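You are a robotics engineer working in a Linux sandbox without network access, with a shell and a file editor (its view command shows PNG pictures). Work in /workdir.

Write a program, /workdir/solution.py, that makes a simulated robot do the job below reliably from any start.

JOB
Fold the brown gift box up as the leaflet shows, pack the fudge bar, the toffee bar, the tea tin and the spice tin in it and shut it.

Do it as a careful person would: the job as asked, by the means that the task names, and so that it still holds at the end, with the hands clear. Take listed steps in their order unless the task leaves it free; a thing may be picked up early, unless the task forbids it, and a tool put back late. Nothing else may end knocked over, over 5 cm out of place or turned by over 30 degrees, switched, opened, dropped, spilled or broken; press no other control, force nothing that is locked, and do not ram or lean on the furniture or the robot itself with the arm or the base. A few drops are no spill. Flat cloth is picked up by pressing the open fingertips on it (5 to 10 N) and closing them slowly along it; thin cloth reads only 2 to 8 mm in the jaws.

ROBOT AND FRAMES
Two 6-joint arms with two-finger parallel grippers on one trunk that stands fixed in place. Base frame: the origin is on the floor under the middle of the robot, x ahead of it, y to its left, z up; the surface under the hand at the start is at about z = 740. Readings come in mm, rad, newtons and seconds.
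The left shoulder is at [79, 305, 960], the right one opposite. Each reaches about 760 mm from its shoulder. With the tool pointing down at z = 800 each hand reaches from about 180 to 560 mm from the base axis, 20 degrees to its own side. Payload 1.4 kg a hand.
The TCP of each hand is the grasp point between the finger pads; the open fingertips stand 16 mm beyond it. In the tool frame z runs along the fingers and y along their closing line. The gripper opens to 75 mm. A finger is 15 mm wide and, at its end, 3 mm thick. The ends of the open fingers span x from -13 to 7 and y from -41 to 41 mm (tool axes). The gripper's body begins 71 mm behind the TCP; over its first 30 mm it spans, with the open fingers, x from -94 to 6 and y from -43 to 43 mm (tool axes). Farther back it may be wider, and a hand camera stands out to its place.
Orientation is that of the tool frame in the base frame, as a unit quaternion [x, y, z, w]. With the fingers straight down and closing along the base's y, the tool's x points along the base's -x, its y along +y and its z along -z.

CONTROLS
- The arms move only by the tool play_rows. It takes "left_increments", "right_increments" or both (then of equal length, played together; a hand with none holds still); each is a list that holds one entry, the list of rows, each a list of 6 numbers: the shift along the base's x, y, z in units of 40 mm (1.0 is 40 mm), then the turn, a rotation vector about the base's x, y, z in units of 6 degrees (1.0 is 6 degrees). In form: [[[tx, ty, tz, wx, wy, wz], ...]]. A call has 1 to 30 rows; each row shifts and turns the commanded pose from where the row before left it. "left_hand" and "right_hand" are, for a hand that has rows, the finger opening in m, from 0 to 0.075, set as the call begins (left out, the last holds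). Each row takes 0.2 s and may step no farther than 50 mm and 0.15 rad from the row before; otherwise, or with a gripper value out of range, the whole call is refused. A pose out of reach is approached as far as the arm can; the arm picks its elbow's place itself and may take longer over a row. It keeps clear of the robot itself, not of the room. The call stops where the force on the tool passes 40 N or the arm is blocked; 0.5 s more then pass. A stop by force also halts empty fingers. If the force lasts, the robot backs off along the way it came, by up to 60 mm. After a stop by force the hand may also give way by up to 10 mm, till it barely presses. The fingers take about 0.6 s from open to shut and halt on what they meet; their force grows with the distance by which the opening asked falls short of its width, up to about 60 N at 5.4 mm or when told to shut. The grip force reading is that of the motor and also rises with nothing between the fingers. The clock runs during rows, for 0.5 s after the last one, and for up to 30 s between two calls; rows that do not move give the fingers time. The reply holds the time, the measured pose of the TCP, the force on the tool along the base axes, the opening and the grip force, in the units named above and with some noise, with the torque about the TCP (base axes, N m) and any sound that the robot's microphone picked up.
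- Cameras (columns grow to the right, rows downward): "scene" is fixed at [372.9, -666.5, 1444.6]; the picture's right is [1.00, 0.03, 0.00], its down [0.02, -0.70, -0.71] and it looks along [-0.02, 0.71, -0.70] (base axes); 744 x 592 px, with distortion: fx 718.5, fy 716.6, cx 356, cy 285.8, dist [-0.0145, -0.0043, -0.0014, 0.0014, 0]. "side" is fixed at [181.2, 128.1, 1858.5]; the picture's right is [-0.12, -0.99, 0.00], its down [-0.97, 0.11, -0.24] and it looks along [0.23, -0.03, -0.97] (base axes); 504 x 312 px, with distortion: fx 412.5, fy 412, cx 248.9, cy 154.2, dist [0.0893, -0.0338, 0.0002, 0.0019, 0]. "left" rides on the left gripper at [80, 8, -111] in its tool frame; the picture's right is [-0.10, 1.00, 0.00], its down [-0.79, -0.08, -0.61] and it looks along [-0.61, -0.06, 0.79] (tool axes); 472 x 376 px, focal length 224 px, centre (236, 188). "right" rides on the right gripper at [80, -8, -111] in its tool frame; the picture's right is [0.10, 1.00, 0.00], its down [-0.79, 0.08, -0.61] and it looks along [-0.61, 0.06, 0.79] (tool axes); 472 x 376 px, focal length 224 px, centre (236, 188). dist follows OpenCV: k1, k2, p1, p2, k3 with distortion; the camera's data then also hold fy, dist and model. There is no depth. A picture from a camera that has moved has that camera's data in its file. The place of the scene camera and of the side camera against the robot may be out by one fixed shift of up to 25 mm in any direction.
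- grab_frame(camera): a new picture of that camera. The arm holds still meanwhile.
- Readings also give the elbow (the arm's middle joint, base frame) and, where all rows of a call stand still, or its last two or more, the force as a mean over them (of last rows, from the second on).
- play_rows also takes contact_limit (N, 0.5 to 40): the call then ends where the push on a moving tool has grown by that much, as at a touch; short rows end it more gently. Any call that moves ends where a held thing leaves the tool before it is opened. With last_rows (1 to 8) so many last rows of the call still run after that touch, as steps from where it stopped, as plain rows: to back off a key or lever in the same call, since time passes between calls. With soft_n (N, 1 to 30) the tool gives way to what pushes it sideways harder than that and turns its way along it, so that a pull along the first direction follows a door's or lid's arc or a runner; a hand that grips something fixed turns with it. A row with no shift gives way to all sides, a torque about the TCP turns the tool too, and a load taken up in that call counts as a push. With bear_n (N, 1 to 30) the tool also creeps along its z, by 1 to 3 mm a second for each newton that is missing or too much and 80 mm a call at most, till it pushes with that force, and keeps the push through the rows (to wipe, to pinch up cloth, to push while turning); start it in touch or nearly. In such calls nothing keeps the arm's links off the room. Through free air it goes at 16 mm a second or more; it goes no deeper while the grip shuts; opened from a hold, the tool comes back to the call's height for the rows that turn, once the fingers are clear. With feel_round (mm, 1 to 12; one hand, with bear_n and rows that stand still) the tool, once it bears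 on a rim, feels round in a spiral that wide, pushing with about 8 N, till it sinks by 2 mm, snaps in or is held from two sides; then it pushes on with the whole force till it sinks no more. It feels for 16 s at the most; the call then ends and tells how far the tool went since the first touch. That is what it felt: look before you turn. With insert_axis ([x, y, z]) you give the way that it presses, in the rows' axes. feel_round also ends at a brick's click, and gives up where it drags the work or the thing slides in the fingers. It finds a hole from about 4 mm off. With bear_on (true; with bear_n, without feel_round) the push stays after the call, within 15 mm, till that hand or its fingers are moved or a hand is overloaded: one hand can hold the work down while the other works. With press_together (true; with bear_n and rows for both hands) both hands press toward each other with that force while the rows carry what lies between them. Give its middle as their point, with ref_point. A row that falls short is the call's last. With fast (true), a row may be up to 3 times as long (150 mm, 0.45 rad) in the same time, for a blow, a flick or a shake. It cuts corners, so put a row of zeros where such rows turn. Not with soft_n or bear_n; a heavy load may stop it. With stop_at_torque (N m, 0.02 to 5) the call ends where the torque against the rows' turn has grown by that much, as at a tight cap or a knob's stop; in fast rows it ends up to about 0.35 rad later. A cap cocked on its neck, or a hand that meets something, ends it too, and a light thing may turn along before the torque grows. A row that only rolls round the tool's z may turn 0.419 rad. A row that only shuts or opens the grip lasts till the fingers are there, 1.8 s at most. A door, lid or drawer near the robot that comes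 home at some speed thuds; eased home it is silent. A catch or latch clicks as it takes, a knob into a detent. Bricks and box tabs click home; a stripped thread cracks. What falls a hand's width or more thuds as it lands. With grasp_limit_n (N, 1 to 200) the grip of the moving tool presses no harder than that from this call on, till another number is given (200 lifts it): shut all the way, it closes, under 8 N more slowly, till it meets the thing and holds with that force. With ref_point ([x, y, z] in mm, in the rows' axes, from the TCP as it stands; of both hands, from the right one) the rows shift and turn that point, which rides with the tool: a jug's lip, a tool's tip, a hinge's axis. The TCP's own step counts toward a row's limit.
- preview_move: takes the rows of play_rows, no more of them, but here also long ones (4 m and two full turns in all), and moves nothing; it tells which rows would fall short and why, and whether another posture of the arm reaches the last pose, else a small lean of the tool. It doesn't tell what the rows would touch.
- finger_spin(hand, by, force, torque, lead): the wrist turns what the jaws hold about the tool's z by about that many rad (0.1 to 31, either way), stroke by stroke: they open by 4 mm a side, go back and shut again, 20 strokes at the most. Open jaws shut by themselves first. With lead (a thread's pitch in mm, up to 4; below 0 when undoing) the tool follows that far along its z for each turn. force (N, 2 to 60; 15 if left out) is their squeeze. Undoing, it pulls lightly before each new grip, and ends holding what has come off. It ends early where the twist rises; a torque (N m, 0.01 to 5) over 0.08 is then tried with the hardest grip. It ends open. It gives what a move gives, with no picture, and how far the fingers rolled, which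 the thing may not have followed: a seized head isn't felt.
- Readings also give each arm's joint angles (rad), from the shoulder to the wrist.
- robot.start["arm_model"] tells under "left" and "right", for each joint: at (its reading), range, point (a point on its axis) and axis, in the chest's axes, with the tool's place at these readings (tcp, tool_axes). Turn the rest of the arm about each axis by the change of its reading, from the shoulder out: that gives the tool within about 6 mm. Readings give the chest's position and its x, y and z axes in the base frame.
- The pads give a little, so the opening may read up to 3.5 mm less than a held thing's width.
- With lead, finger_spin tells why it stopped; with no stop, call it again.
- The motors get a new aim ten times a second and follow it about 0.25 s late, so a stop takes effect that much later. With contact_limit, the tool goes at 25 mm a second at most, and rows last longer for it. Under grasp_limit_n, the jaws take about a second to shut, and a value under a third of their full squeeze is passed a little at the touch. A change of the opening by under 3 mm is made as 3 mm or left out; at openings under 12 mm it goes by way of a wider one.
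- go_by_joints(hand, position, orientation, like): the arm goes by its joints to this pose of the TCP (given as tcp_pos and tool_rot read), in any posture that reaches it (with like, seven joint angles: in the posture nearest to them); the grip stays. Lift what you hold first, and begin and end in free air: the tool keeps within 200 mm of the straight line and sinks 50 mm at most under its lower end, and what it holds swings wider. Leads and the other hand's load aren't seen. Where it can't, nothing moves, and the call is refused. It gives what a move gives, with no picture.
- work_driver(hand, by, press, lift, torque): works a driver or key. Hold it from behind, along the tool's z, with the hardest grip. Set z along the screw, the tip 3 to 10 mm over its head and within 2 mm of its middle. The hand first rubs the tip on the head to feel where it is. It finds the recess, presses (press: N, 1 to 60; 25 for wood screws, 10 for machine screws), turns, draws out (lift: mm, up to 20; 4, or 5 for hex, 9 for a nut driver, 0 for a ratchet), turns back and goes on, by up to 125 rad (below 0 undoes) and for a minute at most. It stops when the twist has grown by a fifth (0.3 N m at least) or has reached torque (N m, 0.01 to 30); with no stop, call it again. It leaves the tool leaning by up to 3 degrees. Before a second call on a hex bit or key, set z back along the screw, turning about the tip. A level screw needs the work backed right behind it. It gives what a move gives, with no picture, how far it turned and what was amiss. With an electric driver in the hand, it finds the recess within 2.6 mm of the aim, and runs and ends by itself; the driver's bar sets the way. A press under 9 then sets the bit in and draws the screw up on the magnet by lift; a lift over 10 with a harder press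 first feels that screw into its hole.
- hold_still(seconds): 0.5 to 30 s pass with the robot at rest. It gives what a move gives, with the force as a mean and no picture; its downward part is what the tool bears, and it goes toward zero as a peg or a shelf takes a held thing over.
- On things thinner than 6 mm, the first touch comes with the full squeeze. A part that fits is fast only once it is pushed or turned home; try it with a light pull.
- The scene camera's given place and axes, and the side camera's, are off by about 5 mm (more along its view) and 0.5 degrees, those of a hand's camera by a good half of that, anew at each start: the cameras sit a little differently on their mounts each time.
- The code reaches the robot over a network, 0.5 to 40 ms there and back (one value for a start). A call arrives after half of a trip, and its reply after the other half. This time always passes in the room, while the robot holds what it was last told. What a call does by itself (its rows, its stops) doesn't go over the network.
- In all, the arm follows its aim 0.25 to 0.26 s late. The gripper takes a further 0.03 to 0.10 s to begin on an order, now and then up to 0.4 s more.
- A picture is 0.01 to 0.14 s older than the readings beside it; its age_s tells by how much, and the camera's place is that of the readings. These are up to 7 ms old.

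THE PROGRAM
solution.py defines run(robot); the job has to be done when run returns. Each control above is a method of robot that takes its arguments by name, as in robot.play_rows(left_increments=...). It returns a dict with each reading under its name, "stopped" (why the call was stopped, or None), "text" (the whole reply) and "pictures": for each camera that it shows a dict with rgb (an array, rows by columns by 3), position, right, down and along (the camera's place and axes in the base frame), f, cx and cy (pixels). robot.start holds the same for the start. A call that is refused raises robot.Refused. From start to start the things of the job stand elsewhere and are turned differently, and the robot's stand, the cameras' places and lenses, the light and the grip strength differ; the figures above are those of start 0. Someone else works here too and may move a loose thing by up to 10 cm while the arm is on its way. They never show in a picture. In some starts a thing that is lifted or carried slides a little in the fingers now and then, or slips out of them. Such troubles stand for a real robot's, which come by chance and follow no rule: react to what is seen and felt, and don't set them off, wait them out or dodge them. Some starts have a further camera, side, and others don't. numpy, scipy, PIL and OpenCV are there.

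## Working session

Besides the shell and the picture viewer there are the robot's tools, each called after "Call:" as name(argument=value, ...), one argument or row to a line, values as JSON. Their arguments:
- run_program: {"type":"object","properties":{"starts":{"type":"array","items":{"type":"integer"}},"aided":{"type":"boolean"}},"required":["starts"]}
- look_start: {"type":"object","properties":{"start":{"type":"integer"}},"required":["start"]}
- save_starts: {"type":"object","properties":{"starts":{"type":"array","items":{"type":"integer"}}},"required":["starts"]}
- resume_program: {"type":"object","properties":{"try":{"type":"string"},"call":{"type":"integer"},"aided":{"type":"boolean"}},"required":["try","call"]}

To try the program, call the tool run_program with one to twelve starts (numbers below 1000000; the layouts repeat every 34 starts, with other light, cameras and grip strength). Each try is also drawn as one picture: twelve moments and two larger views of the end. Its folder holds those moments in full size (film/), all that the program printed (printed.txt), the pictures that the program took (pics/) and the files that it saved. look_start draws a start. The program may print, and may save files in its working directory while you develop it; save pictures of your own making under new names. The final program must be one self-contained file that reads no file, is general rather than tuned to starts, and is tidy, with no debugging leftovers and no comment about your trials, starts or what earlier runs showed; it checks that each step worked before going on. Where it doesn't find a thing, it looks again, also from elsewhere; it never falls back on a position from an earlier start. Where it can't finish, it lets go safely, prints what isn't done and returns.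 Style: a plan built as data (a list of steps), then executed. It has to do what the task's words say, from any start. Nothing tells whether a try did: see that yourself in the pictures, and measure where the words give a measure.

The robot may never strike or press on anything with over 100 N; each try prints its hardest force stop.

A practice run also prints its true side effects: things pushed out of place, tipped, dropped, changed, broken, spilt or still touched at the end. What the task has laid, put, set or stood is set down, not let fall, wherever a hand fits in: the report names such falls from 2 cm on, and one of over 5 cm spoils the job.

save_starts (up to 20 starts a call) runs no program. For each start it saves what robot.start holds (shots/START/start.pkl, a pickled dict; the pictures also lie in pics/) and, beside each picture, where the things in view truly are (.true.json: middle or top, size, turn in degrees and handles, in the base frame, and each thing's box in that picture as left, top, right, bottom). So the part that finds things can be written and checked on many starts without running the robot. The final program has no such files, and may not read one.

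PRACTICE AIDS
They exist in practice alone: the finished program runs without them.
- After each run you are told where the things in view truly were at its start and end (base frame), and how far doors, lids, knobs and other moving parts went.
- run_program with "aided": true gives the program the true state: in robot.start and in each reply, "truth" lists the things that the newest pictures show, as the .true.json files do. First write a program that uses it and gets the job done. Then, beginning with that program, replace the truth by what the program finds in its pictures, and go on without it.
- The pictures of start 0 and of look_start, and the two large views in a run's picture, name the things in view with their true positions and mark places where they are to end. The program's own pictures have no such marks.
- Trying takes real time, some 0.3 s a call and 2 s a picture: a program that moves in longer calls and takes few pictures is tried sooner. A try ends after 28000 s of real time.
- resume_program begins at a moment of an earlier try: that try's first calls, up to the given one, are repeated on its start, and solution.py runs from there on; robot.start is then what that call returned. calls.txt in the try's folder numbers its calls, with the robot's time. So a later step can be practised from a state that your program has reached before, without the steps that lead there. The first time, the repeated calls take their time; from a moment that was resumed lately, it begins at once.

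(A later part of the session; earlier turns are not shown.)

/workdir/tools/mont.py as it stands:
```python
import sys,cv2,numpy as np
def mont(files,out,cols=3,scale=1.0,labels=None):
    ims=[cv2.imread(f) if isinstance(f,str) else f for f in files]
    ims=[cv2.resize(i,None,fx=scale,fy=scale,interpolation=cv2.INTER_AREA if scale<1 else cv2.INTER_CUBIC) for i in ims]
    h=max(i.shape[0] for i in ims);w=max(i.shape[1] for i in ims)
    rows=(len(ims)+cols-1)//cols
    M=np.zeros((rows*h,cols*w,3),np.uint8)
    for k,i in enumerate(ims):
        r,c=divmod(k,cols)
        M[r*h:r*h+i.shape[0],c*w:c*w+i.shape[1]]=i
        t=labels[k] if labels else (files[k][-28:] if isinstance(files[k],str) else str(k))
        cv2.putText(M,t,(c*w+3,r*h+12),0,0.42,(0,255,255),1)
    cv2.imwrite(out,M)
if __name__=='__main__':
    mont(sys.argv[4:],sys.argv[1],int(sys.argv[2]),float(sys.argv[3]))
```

View /workdir/tmp/m.png

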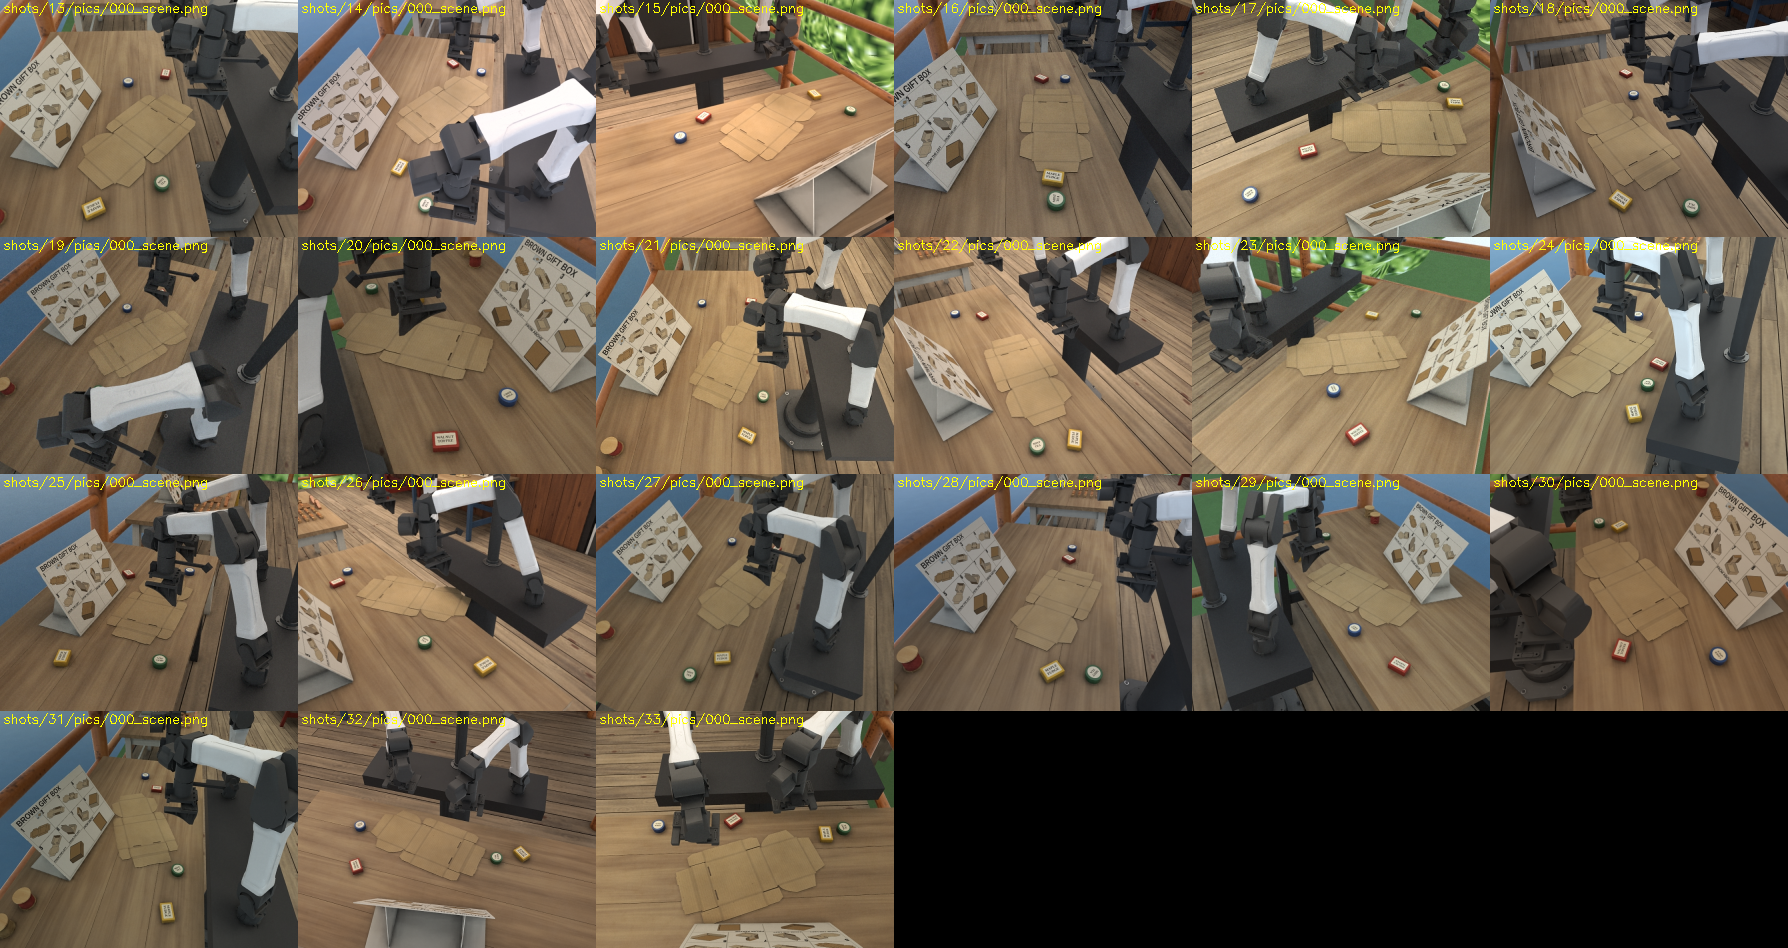

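```bash
cd /workdir; python3 - <<'E'
import json,glob,pickle,numpy as np,collections
D=collections.defaultdict(list)
for s in range(34):
    T={}
    for f in glob.glob(f'shots/{s}/pics/*.true.json'):
        for t in json.load(open(f))['things']: T[t['name']]=t
    b=T['brown gift box']; c=np.array(b['centre']); a=np.radians(b['yaw'])
    R=np.array([[np.cos(a),np.sin(a),0],[-np.sin(a),np.cos(a),0],[0,0,1]])
    for n,t in T.items():
        if 'gift' in n:
            for k in ('centre','pivot','top'):
                if k in t: D[n,k].append(R@(np.array(t[k])-c))
            if 'axis' in t: D[n,'axis'].append(R@np.array(t['axis'])); D[n,'so'].append(t['shut_open']+[t['now']])
            if 'handles' in t:
                for i,h in enumerate(t['handles']): D[n,'h%d'%i].append(R@(np.array(h)-c))
for k in sorted(D): print(k,len(D[k]),np.mean(D[k],0).round(1),np.std(D[k],0).round(1))
E
python3 - <<'E'
import cv2,numpy as np
ims=[]
for s,(x0,y0,x1,y1) in [(8,(480,40,744,430)),(9,(430,0,744,350)),(13,(0,50,300,430)),(20,(440,0,744,400))]:
    i=cv2.imread(f'/workdir/shots/{s}/pics/000_scene.png')[y0:y1,x0:x1]
    ims.append(i)
import sys; sys.path.insert(0,'/workdir/tools')
from mont import mont
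mont(ims[:2],'/workdir/tmp/m.png',2,2.6)
E
```

```text
('brown gift box', 'centre') 34 [0. 0. 0.] [0. 0. 0.]
('brown gift box back wall', 'axis') 31 [1. 0. 0.] [0. 0. 0.]
('brown gift box back wall', 'centre') 31 [ -0.  104.8   0. ] [0.7 0.5 0. ]
('brown gift box back wall', 'pivot') 31 [-0.  79.1  0. ] [0.6 0.5 0. ]
('brown gift box back wall', 'so') 31 [90.  0.  0.] [0. 0. 0.]
('brown gift box front wall', 'axis') 29 [-1. -0.  0.] [0. 0. 0.]
('brown gift box front wall', 'centre') 29 [ 1.000e-01 -1.048e+02  0.000e+00] [0.7 0.4 0. ]
('brown gift box front wall', 'pivot') 29 [  0.1 -79.2   0. ] [0.6 0.3 0. ]
('brown gift box front wall', 'so') 29 [90.  0.  0.] [0. 0. 0.]
('brown gift box inner wall', 'axis') 21 [-1. -0.  0.] [0. 0. 0.]
('brown gift box inner wall', 'centre') 21 [ 1.000e-01 -1.621e+02  0.000e+00] [1.  0.4 0. ]
('brown gift box inner wall', 'h0') 21 [   0.2 -179.1    0. ] [1.  0.5 0. ]
('brown gift box inner wall', 'pivot') 21 [ 1.000e-01 -1.368e+02  0.000e+00] [0.9 0.3 0. ]
('brown gift box inner wall', 'so') 21 [90.  0.  0.] [0. 0. 0.]
('brown gift box inside', 'top') 34 [-0.   1.8  2. ] [0.4 0.4 0. ]
('brown gift box left back ear', 'axis') 23 [ 1. -0.  0.] [0. 0. 0.]
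('brown gift box left back ear', 'centre') 23 [-109.6  104.4    0. ] [0.7 0.6 0. ]
('brown gift box left back ear', 'h0') 23 [-99.4 126.3   0. ] [0.7 0.6 0. ]
('brown gift box left back ear', 'pivot') 23 [-110.4   75.8    0. ] [0.5 0.6 0. ]
('brown gift box left back ear', 'so') 23 [90.  0.  0.] [0. 0. 0.]
('brown gift box left front ear', 'axis') 23 [-1.  0.  0.] [0. 0. 0.]
('brown gift box left front ear', 'centre') 23 [-109.6 -105.     0. ] [0.6 0.6 0. ]
('brown gift box left front ear', 'h0') 23 [ -99.2 -127.6    0. ] [0.9 0.7 0. ]
('brown gift box left front ear', 'pivot') 23 [-110.2  -75.7    0. ] [0.6 0.7 0. ]
('brown gift box left front ear', 'so') 23 [90.  0.  0.] [0. 0. 0.]
('brown gift box left lid wing', 'axis') 24 [0. 1. 0.] [0. 0. 0.]
('brown gift box left lid wing', 'centre') 24 [-99.2 207.6   0. ] [1.1 0.6 0. ]
('brown gift box left lid wing', 'h0') 24 [-114.6  219.5    0. ] [1.1 0.7 0. ]
('brown gift box left lid wing', 'pivot') 24 [-79.5 204.5   0. ] [1.1 0.6 0. ]
('brown gift box left lid wing', 'so') 24 [90.  0.  0.] [0. 0. 0.]
('brown gift box left side', 'axis') 22 [0. 1. 0.] [0. 0. 0.]
('brown gift box left side', 'centre') 22 [-109.7    0.     0. ] [0.3 0.6 0. ]
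('brown gift box left side', 'pivot') 22 [-84.    0.1   0. ] [0.3 0.6 0. ]
('brown gift box left side', 'so') 22 [90.  0.  0.] [0. 0. 0.]
('brown gift box lid', 'axis') 29 [1. 0. 0.] [0. 0. 0.]
('brown gift box lid', 'centre') 29 [-2.000e-01  2.043e+02  0.000e+00] [1.1 0.3 0. ]
('brown gift box lid', 'pivot') 29 [-1.000e-01  1.301e+02  0.000e+00] [0.7 0.4 0. ]
('brown gift box lid', 'so') 29 [90.  0.  0.] [0. 0. 0.]
('brown gift box lid flap', 'axis') 19 [ 1. -0.  0.] [0. 0. 0.]
('brown gift box lid flap', 'centre') 19 [1.000e-01 2.992e+02 0.000e+00] [1.3 0.4 0. ]
('brown gift box lid flap', 'h0') 19 [ -0.  313.2   0. ] [1.5 0.3 0. ]
('brown gift box lid flap', 'pivot') 19 [-1.000e-01  2.782e+02  0.000e+00] [1.4 0.3 0. ]
('brown gift box lid flap', 'so') 19 [90.  0.  0.] [0. 0. 0.]
('brown gift box right back ear', 'axis') 21 [1. 0. 0.] [0. 0. 0.]
('brown gift box right back ear', 'centre') 21 [109.4 104.4   0. ] [0.6 0.5 0. ]
('brown gift box right back ear', 'h0') 21 [105.  126.3   0. ] [0.6 0.6 0. ]
('brown gift box right back ear', 'pivot') 21 [110.2  75.9   0. ] [0.4 0.6 0. ]
('brown gift box right back ear', 'so') 21 [90.  0.  0.] [0. 0. 0.]
('brown gift box right front ear', 'axis') 22 [-1. -0.  0.] [0. 0. 0.]
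('brown gift box right front ear', 'centre') 22 [ 109.7 -104.9    0. ] [0.8 0.7 0. ]
('brown gift box right front ear', 'h0') 22 [ 105.3 -127.5    0. ] [1.  0.8 0. ]
('brown gift box right front ear', 'pivot') 22 [110.4 -75.6   0. ] [0.6 0.8 0. ]
('brown gift box right front ear', 'so') 22 [90.  0.  0.] [0. 0. 0.]
('brown gift box right lid wing', 'axis') 20 [ 0. -1.  0.] [0. 0. 0.]
('brown gift box right lid wing', 'centre') 20 [ 99.  207.6   0. ] [1.  0.6 0. ]
('brown gift box right lid wing', 'h0') 20 [114.4 219.5   0. ] [1.2 0.5 0. ]
('brown gift box right lid wing', 'pivot') 20 [ 79.4 204.5   0. ] [1.  0.5 0. ]
('brown gift box right lid wing', 'so') 20 [90.  0.  0.] [0. 0. 0.]
('brown gift box right side', 'axis') 23 [ 0. -1.  0.] [0. 0. 0.]
('brown gift box right side', 'centre') 23 [1.097e+02 1.000e-01 0.000e+00] [0.5 0.6 0. ]
('brown gift box right side', 'pivot') 23 [84.  0.  0.] [0.4 0.6 0. ]
('brown gift box right side', 'so') 23 [90.  0.  0.] [0. 0. 0.]
('brown gift box wall top', 'axis') 22 [-1. -0.  0.] [0. 0. 0.]
('brown gift box wall top', 'centre') 22 [   0.2 -133.6    0. ] [0.9 0.4 0. ]
('brown gift box wall top', 'pivot') 22 [ 1.0e-01 -1.3e+02  0.0e+00] [0.8 0.4 0. ]
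('brown gift box wall top', 'so') 22 [90.  0.  0.] [0. 0. 0.]
```

View /workdir/tmp/m.png

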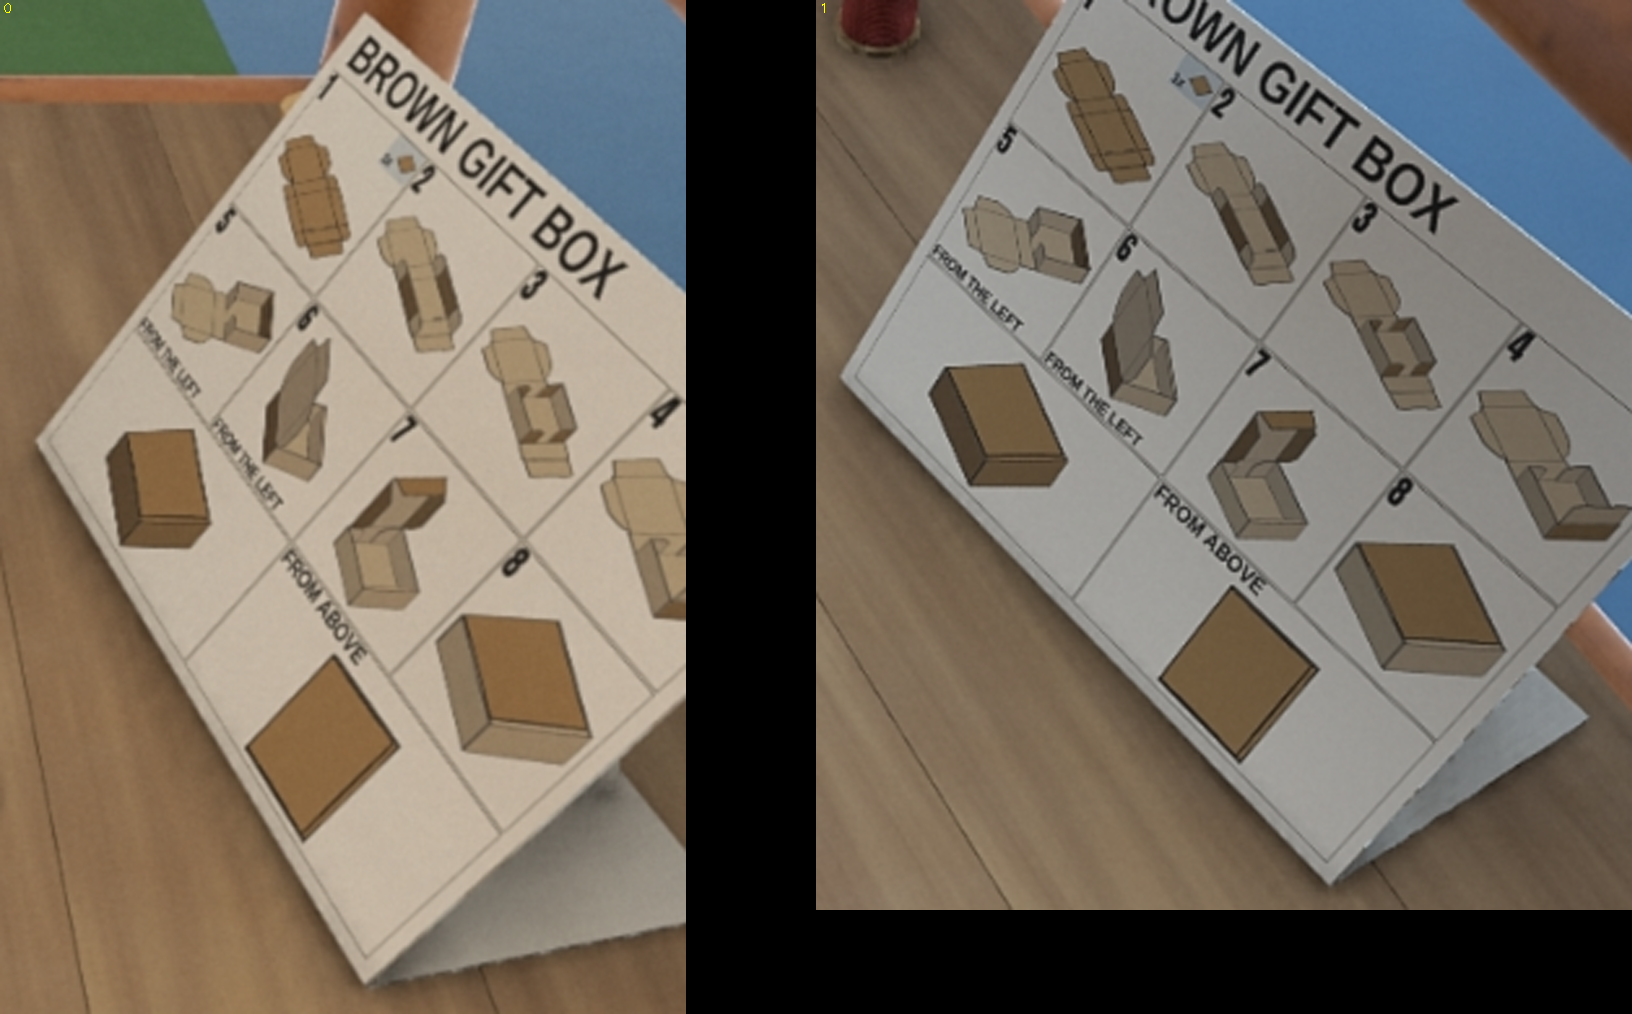

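```bash
cd /workdir; cat > tools/common.py <<'E'
import json,glob,pickle,numpy as np,cv2
def load(s):
    S=pickle.load(open(f'/workdir/shots/{s}/start.pkl','rb'))
    T={}
    for f in glob.glob(f'/workdir/shots/{s}/pics/*.true.json'):
        for t in json.load(open(f))['things']: T[t['name']]=t
    return S,T
PIV={'back wall':(0,79.1),'front wall':(0,-79.1),'inner wall':(0,-136.8),'left back ear':(-110.3,75.8),'left front ear':(-110.3,-75.7),'left lid wing':(-79.5,204.5),'left side':(-84,0),'lid':(0,130.1),'lid flap':(0,278.2),'right back ear':(110.3,75.8),'right front ear':(110.3,-75.7),'right lid wing':(79.5,204.5),'right side':(84,0),'wall top':(0,-130.1)}
def boxpose(T):
    A=[(0,0)];B=[T['brown gift box']['centre'][:2]]
    for n,p in PIV.items():
        if 'brown gift box '+n in T: A.append(p);B.append(T['brown gift box '+n]['pivot'][:2])
    A=np.array(A,float);B=np.array(B,float);a=A-A.mean(0);b=B-B.mean(0)
    th=np.arctan2((a[:,0]*b[:,1]-a[:,1]*b[:,0]).sum(),(a*b).sum())
    R=np.array([[np.cos(th),-np.sin(th)],[np.sin(th),np.cos(th)]])
    return B.mean(0)-R@A.mean(0),th
def proj(c,P):
    P=np.asarray(P,float)-c['position']
    z=P@np.asarray(c['along']);x=P@np.asarray(c['right'])/z;y=P@np.asarray(c['down'])/z
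    if 'dist' in c:
        k1,k2,p1,p2,k3=c['dist'];r=x*x+y*y;g=1+k1*r+k2*r*r+k3*r**3
        x,y=x*g+2*p1*x*y+p2*(r+2*x*x),y*g+p1*(r+2*y*y)+2*p2*x*y
    return np.stack([c['cx']+c['f']*x,c['cy']+c.get('fy',c['f'])*y],-1)
E
python3 - <<'E'
import sys; sys.path.insert(0,'tools')
from common import *
k=3
xs=np.arange(-150*k,150*k)/k; ys=np.arange(-210*k,340*k)/k
Y,X=np.meshgrid(ys,xs)
def rect(s):
    S,T=load(s);c,th=boxpose(T)
    P=np.stack([c[0]+X*np.cos(th)-Y*np.sin(th),c[1]+X*np.sin(th)+Y*np.cos(th),X*0+742.8],-1)
    cam=S['pictures']['scene'];uv=proj(cam,P).astype(np.float32)
    return cv2.remap(cam['rgb'][...,::-1],uv[...,0],uv[...,1],cv2.INTER_CUBIC)
im=rect(9)
im=np.clip((im.astype(float)-30)*1.7,0,255).astype(np.uint8)
cv2.imwrite('tmp/m.png',im)
E
```

```text
(no output)
```

View /workdir/tmp/m.png

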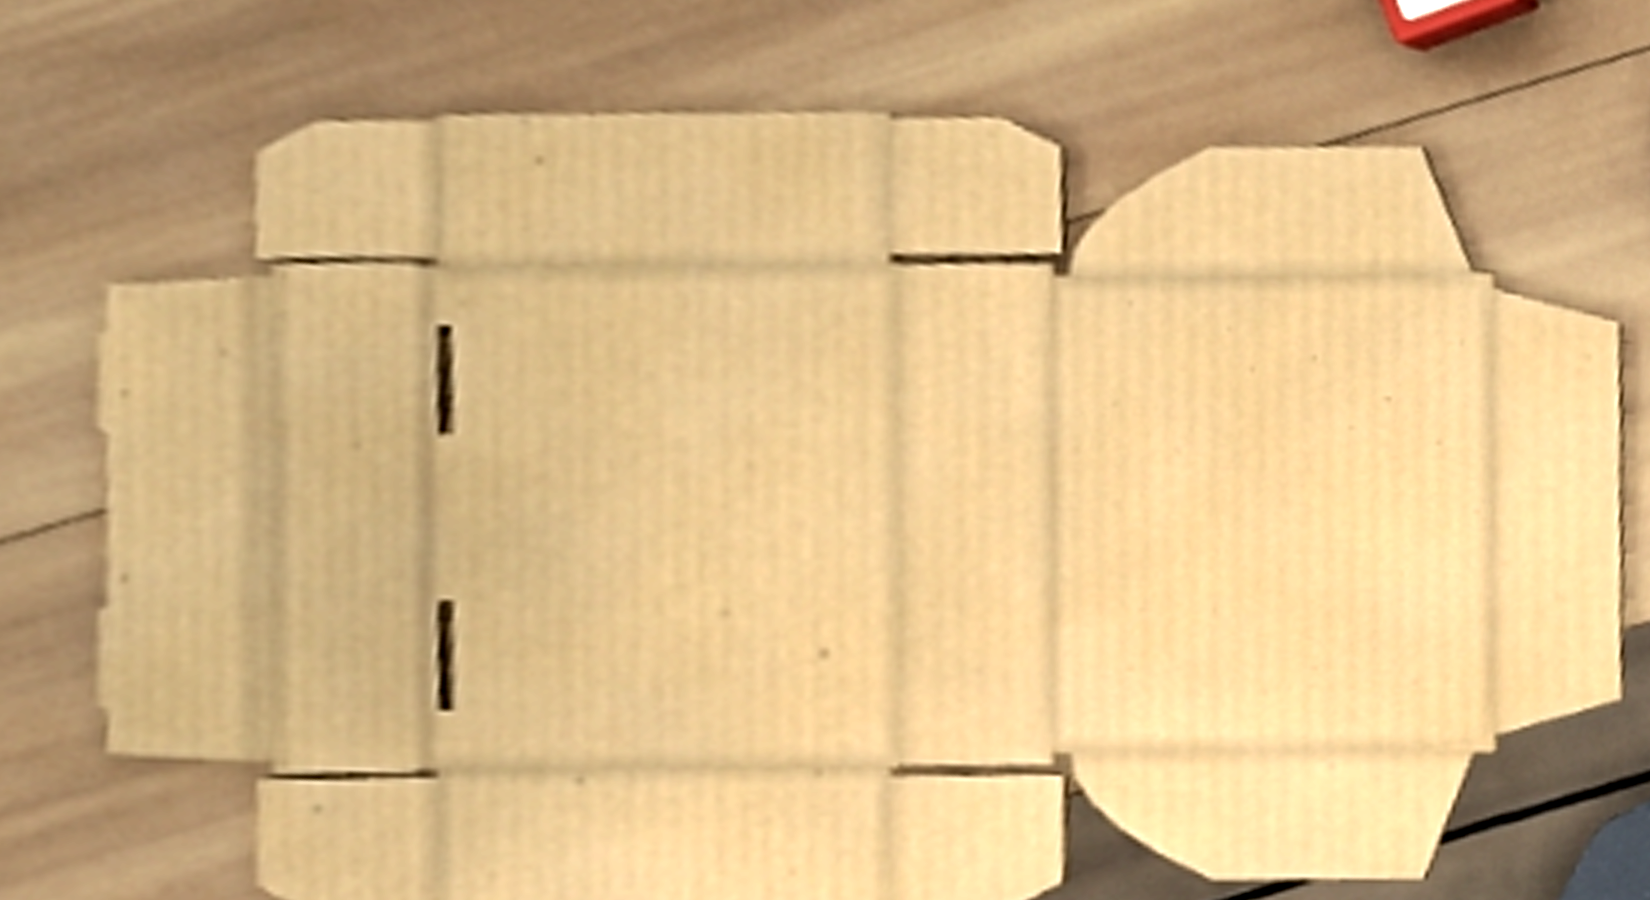

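```bash
cd /workdir
cat > solution.py <<'E'
import numpy as np, time, os, sys
from scipy.spatial.transform import Rotation as Ro
def run(robot):
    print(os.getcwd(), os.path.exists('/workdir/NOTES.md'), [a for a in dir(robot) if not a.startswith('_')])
    def show(r,t=''):
        print(t,r['time_s'],r['stopped'],*[(r[h+'_tcp_pos'],r[h+'_tool_rot'],r[h+'_contact_force'],r[h+'_width']) for h in('left','right')])
    t=time.time()
    r=robot.play_rows(left_increments=[[[0,0,-.5,0,0,0]]*3])
    print(time.time()-t, list(r.keys()), list(r['pictures'].keys())); print(r['text']); 
    print([ (t['name']) for t in r.get('truth',[])])
    for i in range(3):
        r=robot.play_rows(left_increments=[[[0,0,0,0,0,0]]*2]); show(r,'still')
    for i in range(4):
        r=robot.play_rows(left_increments=[[[0.05,0,0,0,0,0]]*1]); show(r,'+2')
    for i in range(4):
        r=robot.play_rows(left_increments=[[[-0.05,0,0,0,0,0]]*1]); show(r,'-2')
    r=robot.play_rows(left_increments=[[[0,0,.5,0,0,0]]*3]); show(r,'up')
    r=robot.preview_move(left_increments=[[[10,0,0,0,0,0]]*1]); print(r)
    t=time.time();r=robot.grab_frame(camera='left'); print(time.time()-t,list(r.keys()),r['text'],[ (t['name']) for t in r.get('truth',[])])
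    t=time.time();r=robot.hold_still(seconds=0.5); print(time.time()-t,list(r.keys()),r['text'])
E
```

```text
(no output)
```

Call:
run_program(
  starts=[9],
  aided=true,
)

```text
start 9: the program ran to its end; ended at 12 s after 16 calls; force stops 0; side effects: none; picture: runs/003_start9/film.png
truly, at the start (base frame, mm): brown gift box middle [439.0, 117.0, 741.0], turned 164.0 degrees; fudge bar middle [443.0, 497.0, 751.0], turned 90.0 degrees; brown gift box inside top [438.0, 115.0, 743.0], turned 164.0 degrees; toffee bar middle [547.0, -190.0, 751.0], turned -177.0 degrees; tea tin middle [572.0, 417.0, 751.0], turned 175.0 degrees; spice tin middle [453.0, -269.0, 751.0], turned 86.0 degrees; brown gift box right front ear middle [363.0, 249.0, 741.0], turned to -0.0 degrees (shut 90.0, open 0.0); brown gift box right side middle [333.0, 148.0, 741.0], turned to -0.0 degrees (shut 90.0, open 0.0); brown gift box front wall middle [468.0, 218.0, 741.0], turned to -0.0 degrees (shut 90.0, open 0.0); brown gift box wall top middle [476.0, 245.0, 741.0], turned to -0.0 degrees (shut 90.0, open 0.0); brown gift box inner wall middle [484.0, 273.0, 741.0], turned to -0.0 degrees (shut 90.0, open 0.0); brown gift box right back ear middle [304.0, 48.0, 741.0], turned to 0.0 degrees (shut 90.0, open 0.0); brown gift box back wall middle [409.0, 16.0, 741.0], turned to -0.0 degrees (shut 90.0, open 0.0); brown gift box left front ear middle [573.0, 187.0, 741.0], turned to -0.0 degrees (shut 90.0, open 0.0); brown gift box left side middle [544.0, 86.0, 741.0], turned to -0.0 degrees (shut 90.0, open 0.0); brown gift box right lid wing middle [285.0, -54.0, 741.0], turned to 0.0 degrees (shut 90.0, open 0.0)
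truly, at the end (base frame, mm): brown gift box middle [439.0, 117.0, 741.0], turned 164.0 degrees; fudge bar middle [443.0, 497.0, 751.0], turned 90.0 degrees; brown gift box inside top [438.0, 115.0, 743.0], turned 164.0 degrees; toffee bar middle [547.0, -190.0, 751.0], turned -177.0 degrees; tea tin middle [572.0, 417.0, 751.0], turned 175.0 degrees; spice tin middle [453.0, -269.0, 751.0], turned 86.0 degrees; brown gift box right front ear middle [363.0, 249.0, 741.0], turned to -0.0 degrees (shut 90.0, open 0.0); brown gift box right side middle [333.0, 148.0, 741.0], turned to -0.0 degrees (shut 90.0, open 0.0); brown gift box front wall middle [468.0, 218.0, 741.0], turned to -0.0 degrees (shut 90.0, open 0.0); brown gift box wall top middle [476.0, 245.0, 741.0], turned to -0.0 degrees (shut 90.0, open 0.0); brown gift box inner wall middle [484.0, 273.0, 741.0], turned to -0.0 degrees (shut 90.0, open 0.0); brown gift box right back ear middle [304.0, 48.0, 741.0], turned to 0.0 degrees (shut 90.0, open 0.0); brown gift box back wall middle [409.0, 16.0, 741.0], turned to -0.0 degrees (shut 90.0, open 0.0); brown gift box left front ear middle [573.0, 187.0, 741.0], turned to -0.0 degrees (shut 90.0, open 0.0); brown gift box left side middle [544.0, 86.0, 741.0], turned to -0.0 degrees (shut 90.0, open 0.0); brown gift box right lid wing middle [285.0, -54.0, 741.0], turned to 0.0 degrees (shut 90.0, open 0.0)
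truly, parts that move: brown gift box right front ear turns from 90 (shut) to 0 (open) degrees: -0 at the start, -0 to -0 on the way, -0 at the end; brown gift box right side turns from 90 (shut) to 0 (open) degrees: -0 at the start, -0 to -0 on the way, -0 at the end; brown gift box front wall turns from 90 (shut) to 0 (open) degrees: -0 at the start, -0 to -0 on the way, -0 at the end; brown gift box wall top turns from 90 (shut) to 0 (open) degrees: -0 at the start, -0 to -0 on the way, -0 at the end; brown gift box inner wall turns from 90 (shut) to 0 (open) degrees: -0 at the start, -0 to -0 on the way, -0 at the end; brown gift box right back ear turns from 90 (shut) to 0 (open) degrees: 0 at the start, 0 to 0 on the way, 0 at the end; brown gift box back wall turns from 90 (shut) to 0 (open) degrees: -0 at the start, -0 to -0 on the way, -0 at the end; brown gift box left front ear turns from 90 (shut) to 0 (open) degrees: -0 at the start, -0 to -0 on the way, -0 at the end
', 'centre': [409.0, 16.0, 741.0], 'moves': 'turns', 'axis': [-0.96, 0.28, 0.0], 'pivot': [416.0, 41.0, 741.0], 'now': -0.0, 'shut_open': [90.0, 0.0]}, {'name': 'brown gift box left front ear', 'centre': [573.0, 187.0, 741.0], 'handles': [[570.0, 212.0, 741.0]], 'moves': 'turns', 'axis': [0.96, -0.28, 0.0], 'pivot': [566.0, 159.0, 741.0], 'now': -0.0, 'shut_open': [90.0, 0.0]}, {'name': 'brown gift box left side', 'centre': [544.0, 86.0, 741.0], 'moves': 'turns', 'axis': [-0.28, -0.96, 0.0], 'pivot': [519.0, 93.0, 741.0], 'now': -0.0, 'shut_open': [90.0, 0.0]}, {'name': 'brown gift box right lid wing', 'centre': [285.0, -54.0, 741.0], 'handles': [[267.0, -61.0, 741.0]], 'moves': 'turns', 'axis': [0.28, 0.96, 0.0], 'pivot': [305.0, -57.0, 741.0], 'now': 0.0, 'shut_open': [90.0, 0.0]}], 'pictures':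 {}}
0.31818103790283203 ['stopped', 'text', 'taken', 'truth', 'pictures'] taken ['brown gift box', 'fudge bar', 'brown gift box inside', 'toffee bar', 'tea tin', 'spice tin', 'brown gift box right front ear', 'brown gift box right side', 'brown gift box front wall', 'brown gift box wall top', 'brown gift box inner wall', 'brown gift box right back ear', 'brown gift box back wall', 'brown gift box left front ear', 'brown gift box left side', 'brown gift box right lid wing']
0.7710442543029785 ['stopped', 'text', 'time_s', 'left_tcp_pos', 'left_tool_rot', 'left_contact_force', 'left_mean force', 'left_ft_torque', 'left_width', 'left_grip_force', 'left_joint angles', 'left_elbow', 'right_tcp_pos', 'right_tool_rot', 'right_contact_force', 'right_mean force', 'right_ft_torque', 'right_width', 'right_grip_force', 'right_joint angles', 'right_elbow', 'chest position', 'chest axes', 'truth', 'pictures'] time_s: 11.8
left_tcp_pos: [330.7, 216.8, 946.8]
left_tool_rot: [0.001, 1.0, 0.005, -0.005]
left_contact_force: [-0.2, 0.9, -1.9]
left_mean force: [-0.18, 0.02, -1.96]
left_ft_torque: [-0.01, -0.04, -0.02]
left_width: 74.9
left_grip_force: 0.1
left_joint angles: [0.262, 0.222, 0.0, 1.712, 1.22, 1.58, 0.262]
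left_elbow: [134.9, 280.0, 1218.0]
right_tcp_pos: [370.6, -453.4, 951.7]
right_tool_rot: [0.002, 1.0, -0.008, 0.002]
right_contact_force: [0.4, -0.3, -0.2]
right_mean force: [0.01, 0.24, 0.04]
right_ft_torque: [0.01, 0.04, -0.03]
right_width: 74.9
right_grip_force: 0.0
right_joint angles: [-0.403, 0.438, 0.0, 1.401, 1.292, 1.583, -0.4]
right_elbow: [181.0, -352.0, 1198.8]
chest position: [-0.0, 0.1, 959.9]
chest axes: [[1.0, 0.0, 0.0], [0.0, 1.0, 0.0], [0.0, 0.0, 1.0]]
```

```bash
cd /workdir; ls -R runs/003_start9 | head -60 | tr '\n' ' '; cut -c1-420 runs/003_start9/printed.txt | head -36 | grep -v '^left_\|^right_\|^chest'; head -5 runs/003_start9/calls.txt | cut -c1-200
```

```text
runs/003_start9: calls.txt film film.png pics printed.txt solution.py  runs/003_start9/film: 00_0s.png 01_0s.png 02_5s.png 03_5s.png 04_5s.png 05_5s.png 06_11s.png 07_11s.png 08_11s.png 09_11s.png 10_12s.png 11_12s.png  runs/003_start9/pics: 000_left.json 000_left.png 000_right.json 000_right.png 000_scene.json 000_scene.png 000_side.json 000_side.png 017_left.json 017_left.png /workdir/runs/003_start9 True ['Refused', 'start']
0.9680149555206299 ['stopped', 'text', 'time_s', 'left_tcp_pos', 'left_tool_rot', 'left_contact_force', 'left_ft_torque', 'left_width', 'left_grip_force', 'left_joint angles', 'left_elbow', 'right_tcp_pos', 'right_tool_rot', 'right_contact_force', 'right_ft_torque', 'right_width', 'right_grip_force', 'right_joint angles', 'right_elbow', "left joints allow a turn about the tool's z of", 'chest position', 'chest axes',
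time_s: 1.1
left joints allow a turn about the tool's z of: [2.443, -1.745]
['brown gift box', 'fudge bar', 'brown gift box inside', 'toffee bar', 'tea tin', 'spice tin', 'brown gift box right front ear', 'brown gift box right side', 'brown gift box front wall', 'brown gift box wall top', 'brown gift box inner wall', 'brown gift box right back ear', 'brown gift box back wall', 'brown gift box left front ear', 'brown gift box left side', 'brown gift box right lid wing']
still 2.1 None ([333.3, 216.0, 896.7], [0.0, 1.0, 0.003, 0.007], [0.6, -0.2, 1.7], 74.9) ([370.6, -453.4, 951.7], [0.002, 1.0, -0.008, 0.002], [0.3, -0.1, -0.2], 74.9)
still 3.0 None ([333.3, 216.0, 896.7], [0.0, 1.0, 0.003, 0.007], [0.2, -0.1, 0.4], 74.9) ([370.6, -453.4, 951.7], [0.002, 1.0, -0.008, 0.002], [-0.1, 0.2, 1.0], 74.9)
still 3.9 None ([333.3, 216.0, 896.7], [0.0, 1.0, 0.003, 0.007], [-0.4, -1.0, 1.6], 74.9) ([370.6, -453.4, 951.7], [0.002, 1.0, -0.008, 0.002], [-0.4, -0.5, -0.6], 74.9)
+2 4.6 None ([333.3, 216.3, 895.1], [-0.001, 1.0, 0.003, 0.004], [-1.7, 0.3, 1.0], 74.9) ([370.6, -453.4, 951.7], [0.002, 1.0, -0.008, 0.002], [0.7, 0.1, -0.5], 74.9)
+2 5.4 None ([333.2, 216.7, 893.6], [-0.001, 1.0, 0.003, 0.002], [-2.3, 0.4, -0.2], 74.9) ([370.6, -453.4, 951.7], [0.002, 1.0, -0.008, 0.002], [-0.5, 0.0, 0.0], 74.9)
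+2 6.1 None ([334.2, 216.1, 892.7], [-0.001, 1.0, 0.003, 0.001], [-3.9, 1.2, -1.3], 74.9) ([370.6, -453.4, 951.7], [0.002, 1.0, -0.008, 0.002], [0.5, -0.5, 1.2], 74.9)
+2 6.8 None ([336.9, 215.9, 892.7], [-0.001, 1.0, 0.003, 0.002], [-4.2, 1.2, -0.1], 74.9) ([370.6, -453.4, 951.7], [0.002, 1.0, -0.008, 0.002], [0.4, 0.1, -0.2], 74.9)
-2 7.5 None ([336.8, 215.9, 892.7], [-0.001, 1.0, 0.003, 0.002], [-1.1, -0.4, 0.1], 74.9) ([370.6, -453.4, 951.7], [0.002, 1.0, -0.008, 0.002], [-0.3, 0.0, -0.5], 74.9)
-2 8.2 None ([336.7, 215.6, 892.7], [-0.001, 1.0, 0.003, 0.002], [0.4, 0.0, 0.6], 74.9) ([370.6, -453.4, 951.7], [0.002, 1.0, -0.008, 0.002], [-0.3, 0.3, 0.0], 74.9)
-2 9.0 None ([334.1, 216.3, 890.8], [0.0, 1.0, 0.004, -0.002], [2.9, -1.2, 0.7], 74.9) ([370.6, -453.4, 951.7], [0.002, 1.0, -0.008, 0.002], [-0.2, -0.8, 0.2], 74.9)
-2 9.7 None ([331.1, 216.6, 889.8], [0.0, 1.0, 0.005, -0.004], [2.4, -1.5, 0.8], 74.9) ([370.6, -453.4, 951.7], [0.002, 1.0, -0.008, 0.002], [-0.5, -0.6, -0.3], 74.9)
up 10.8 None ([330.4, 216.6, 947.0], [0.001, 1.0, 0.005, -0.005], [-0.6, 1.1, -2.8], 74.9) ([370.6, -453.4, 951.7], [0.002, 1.0, -0.008, 0.002], [-0.6, 1.1, 0.0], 74.9)
{'stopped': None, 'text': 'left hand would fall short: row 1 (row 1: joint 4 at its end (1 is at the shoulder); short by 262.0 mm and 0.0 rad; no clear posture reaches the last pose from here)', 'left hand would fall short': 'row 1 (row 1: joint 4 at its end (1 is at the shoulder); short by 262.0 mm and 0.0 rad; no clear posture reaches the last pose from here)', 'truth': [{'name': 'brown gift box', 'centre': [439.0,
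1 1.1 s play_rows
2 2.1 s play_rows
3 3.0 s play_rows
4 3.9 s play_rows
5 4.6 s play_rows
```

```bash
cd /workdir; cat > tools/lib0.py <<'E'
"""experiment helpers"""
import numpy as np, pickle
from scipy.spatial.transform import Rotation as Ro, Slerp
H=('left','right')
def unit(v):
    v=np.asarray(v,float);return v/np.linalg.norm(v)
def rot(axis,deg): return Ro.from_rotvec(unit(axis)*np.radians(deg)).as_matrix()
def frame(z,x):
    z=unit(z);x=np.asarray(x,float);x=unit(x-z*(x@z));return np.stack([x,np.cross(z,x),z],1)
def T(R,p):
    M=np.eye(4);M[:3,:3]=R;M[:3,3]=p;return M
def inv(M): return T(M[:3,:3].T,-M[:3,:3].T@M[:3,3])
def ap(M,P): return np.asarray(P,float)@M[:3,:3].T+M[:3,3]
class Kin:
    IDX=[0,1,3,4,5,6]
    def __init__(s,m,chest):
        I=s.IDX
        s.at=np.array(m['at'])[I];s.rng=np.array(m['range'])[I];s.pt=np.array(m['point'])[I]+chest
        s.ax=np.array([unit(m['axis'][i]) for i in I])
        s.T0=T(Ro.from_matrix(np.array(m['tool_axes']).T).as_matrix(),np.array(m['tcp'])+chest)
    def fk(s,q,full=False):
        M=np.eye(4);A=[];P=[]
        Rs=Ro.from_rotvec(s.ax*(np.asarray(q)-s.at)[:,None]).as_matrix()
        for i in range(6):
            A.append(M[:3,:3]@s.ax[i]);P.append(ap(M,s.pt[i]))
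            M=M@T(Rs[i],s.pt[i]-Rs[i]@s.pt[i])
        M=M@s.T0
        return (M,np.array(A),np.array(P)) if full else M
    def jac(s,q):
        M,A,P=s.fk(q,True);return M,np.vstack([np.cross(A,M[:3,3]-P).T,A.T])
    def ik(s,G,q=None,it=40):
        q=s.at.copy() if q is None else np.array(q,float)
        W=np.array([1,1,1,200,200,200.])
        for _ in range(it):
            M,J=s.jac(q);e=np.r_[G[:3,3]-M[:3,3],Ro.from_matrix(G[:3,:3]@M[:3,:3].T).as_rotvec()]*W
            if np.linalg.norm(e)<.02:break
            J=J*W[:,None];d=np.linalg.solve(J.T@J+20*np.eye(6),J.T@e)
            d*=min(1,.4/np.abs(d).max());q=np.clip(q+d,s.rng[:,0],s.rng[:,1])
        return q,np.linalg.norm(e)
def interp(A,B,t):
    return T(Ro.from_rotvec(Ro.from_matrix(B[:3,:3]@A[:3,:3].T).as_rotvec()*t).as_matrix()@A[:3,:3],A[:3,3]*(1-t)+B[:3,3]*t)
def diff(A,B): return B[:3,3]-A[:3,3],Ro.from_matrix(B[:3,:3]@A[:3,:3].T).as_rotvec()
class Bot:
    def __init__(s,robot):
        s.r=robot;st=robot.start;s.last=st
        am=st.get('arm_model') or pickle.load(open('/workdir/shots/0/start.pkl','rb'))['arm_model']
        s.kin={h:Kin(am[h],np.array(st['chest position'])) for h in H}
        s.cmd={h:s.read(h) for h in H};s.log=[];s.truth={};s.note(st)
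    def note(s,r):
        for t in r.get('truth',[]): s.truth[t['name'].replace('brown gift box ','')]=t
    def read(s,h): return T(Ro.from_quat(s.last[h+'_tool_rot']).as_matrix(),s.last[h+'_tcp_pos'])
    def q(s,h): return np.array(s.last[h+'_joint angles'])[Kin.IDX]
    def move(s,left=None,right=None,step=25,turn=7,lg=None,rg=None,rest=0,**kw):
        P={h:([p] if isinstance(p,np.ndarray) else list(p)) for h,p in zip(H,(left,right)) if p is not None}
        for h,g in zip(H,(lg,rg)):
            if g is not None: P.setdefault(h,[s.cmd[h]]);kw[h+'_hand']=g/1000
        n=max(map(len,P.values()));seq={h:[s.cmd[h]] for h in P}
        for i in range(n):
            G={h:P[h][min(i,len(P[h])-1)] for h in P};A={h:seq[h][-1] for h in P}
            k=max(1,*[int(np.ceil(max(np.linalg.norm(d)/step,np.degrees(np.linalg.norm(w))/turn)-1e-6)) for d,w in (diff(A[h],G[h]) for h in P)])
            for h in P: seq[h]+=[interp(A[h],G[h],(j+1)/k) for j in range(k)]
        for h in P: seq[h]+=[seq[h][-1]]*rest
        N=len(next(iter(seq.values())))-1
        for a in range(0,N,30):
            b=min(N,a+30)
            rows={h+'_increments':[[[*map(float,d/40),*map(float,np.degrees(w)/6)] for d,w in (diff(seq[h][i],seq[h][i+1]) for i in range(a,b))]] for h in P}
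            s.last=s.r.play_rows(**rows,**kw);s.note(s.last)
            for h in P: s.cmd[h]=seq[h][b]
            extra=[l for l in s.last['text'].split('\n') if not l.startswith(('left_','right_','chest','time_s')) and 'joints allow' not in l]
            if extra: print('   !',extra)
            if s.last['stopped']:
                print('   STOP',s.last['stopped'])
                for h in P: s.cmd[h]=s.read(h)
                break
        return s.last
    def snap(s,cam,tag=''):
        r=s.r.grab_frame(camera=cam);s.note(r);p=r['pictures'][cam]
        s.log.append(dict(tag=tag,cam=cam,pic=p,last={k:v for k,v in s.last.items() if k not in('pictures','truth')},cmd=dict(s.cmd),truth=dict(s.truth)))
        return p
    def save(s): pickle.dump(dict(log=s.log,start=s.r.start),open('log.pkl','wb'))
    def box(s):
        b=s.truth['brown gift box'];return T(rot([0,0,1],b['yaw']),[*b['centre'][:2],740])
    def show(s,tag=''):
        o=[]
        for h in H:
            d,w=diff(s.cmd[h],s.read(h));o.append(f"{h[0]} p{np.round(s.last[h+'_tcp_pos']).astype(int)} e{d.round(1)} F{np.round(s.last[h+'_contact_force'],0)} w{s.last[h+'_width']}")
        print(f"{s.last['time_s']:.0f} {tag}",*o)
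    def angles(s):
        b=s.truth['brown gift box']
        return f"box{b['centre']} y{b['yaw']} t{b['tilt']} "+' '.join(''.join(w[0] for w in n.split())+f":{t['now']:.0f}" for n,t in sorted(s.truth.items()) if 'now' in t and abs(t['now'])>.6)
E
cat > solution.py <<'E'
import sys; sys.path.insert(0,'/workdir/tools')
from lib0 import *
def run(robot):
    b=Bot(robot);B=b.box();rng=np.random.default_rng(0)
    home={h:T(frame([0,0,-1],[-1,0,0]),[280,s*400,930]) for h,s in zip(H,(1,-1))}
    b.move(home['left'],home['right'],step=40)
    b.snap('scene');b.snap('side')
    for h,sg in zip(H,(1,-1)):
        n=0
        while n<20:
            p=ap(B,[rng.uniform(-100,100),rng.uniform(-130,160),rng.uniform(50,170)])
            out=unit(np.r_[p[:2]-[60,sg*300],0])
            R=rot([0,0,1],rng.uniform(-25,25))@rot(np.cross(out,[0,0,1]),rng.uniform(-10,50))@rot(out,rng.uniform(-25,25))@frame([0,0,-1],-out)@rot([0,0,1],rng.uniform(-100,100))
            G=T(R,p)
            q,e=b.kin[h].ik(G,b.q(h))
            c=ap(G,[80,8*sg,-111]);d=R@unit([-.35,0,.94]);hit=ap(inv(B),c+d*(740-c[2])/d[2])
            if e>.5 or abs(hit[0])>60 or abs(hit[1]-20)>110 or ap(G,[[-94,43,-71],[-94,-43,-71]])[:,2].min()<790: continue
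            b.move(**{h:G},step=40,turn=8,rest=2);b.show();b.snap(h,'cal');n+=1
        b.move(**{h:home[h]},step=40)
    # look at the left gripper with the right camera
    b.move(right=T(frame([0,.8,-.6],[0,-.6,-.8]),[380,-140,850]),left=T(frame([0,0,-1],[-1,0,0]),[350,20,790]),step=40)
    for g in (75,0):
      for a in (0,-90,-150):
        R=rot([0,0,1],a)@frame([0,0,-1],[-1,0,0])
        b.move(left=T(R,np.array([390,0,780])+R@[44,0,0]),lg=g,rest=3);b.snap('right','grip');b.snap('scene','grip');b.snap('left','grip')
    b.save()
E
```

```text
(no output)
```

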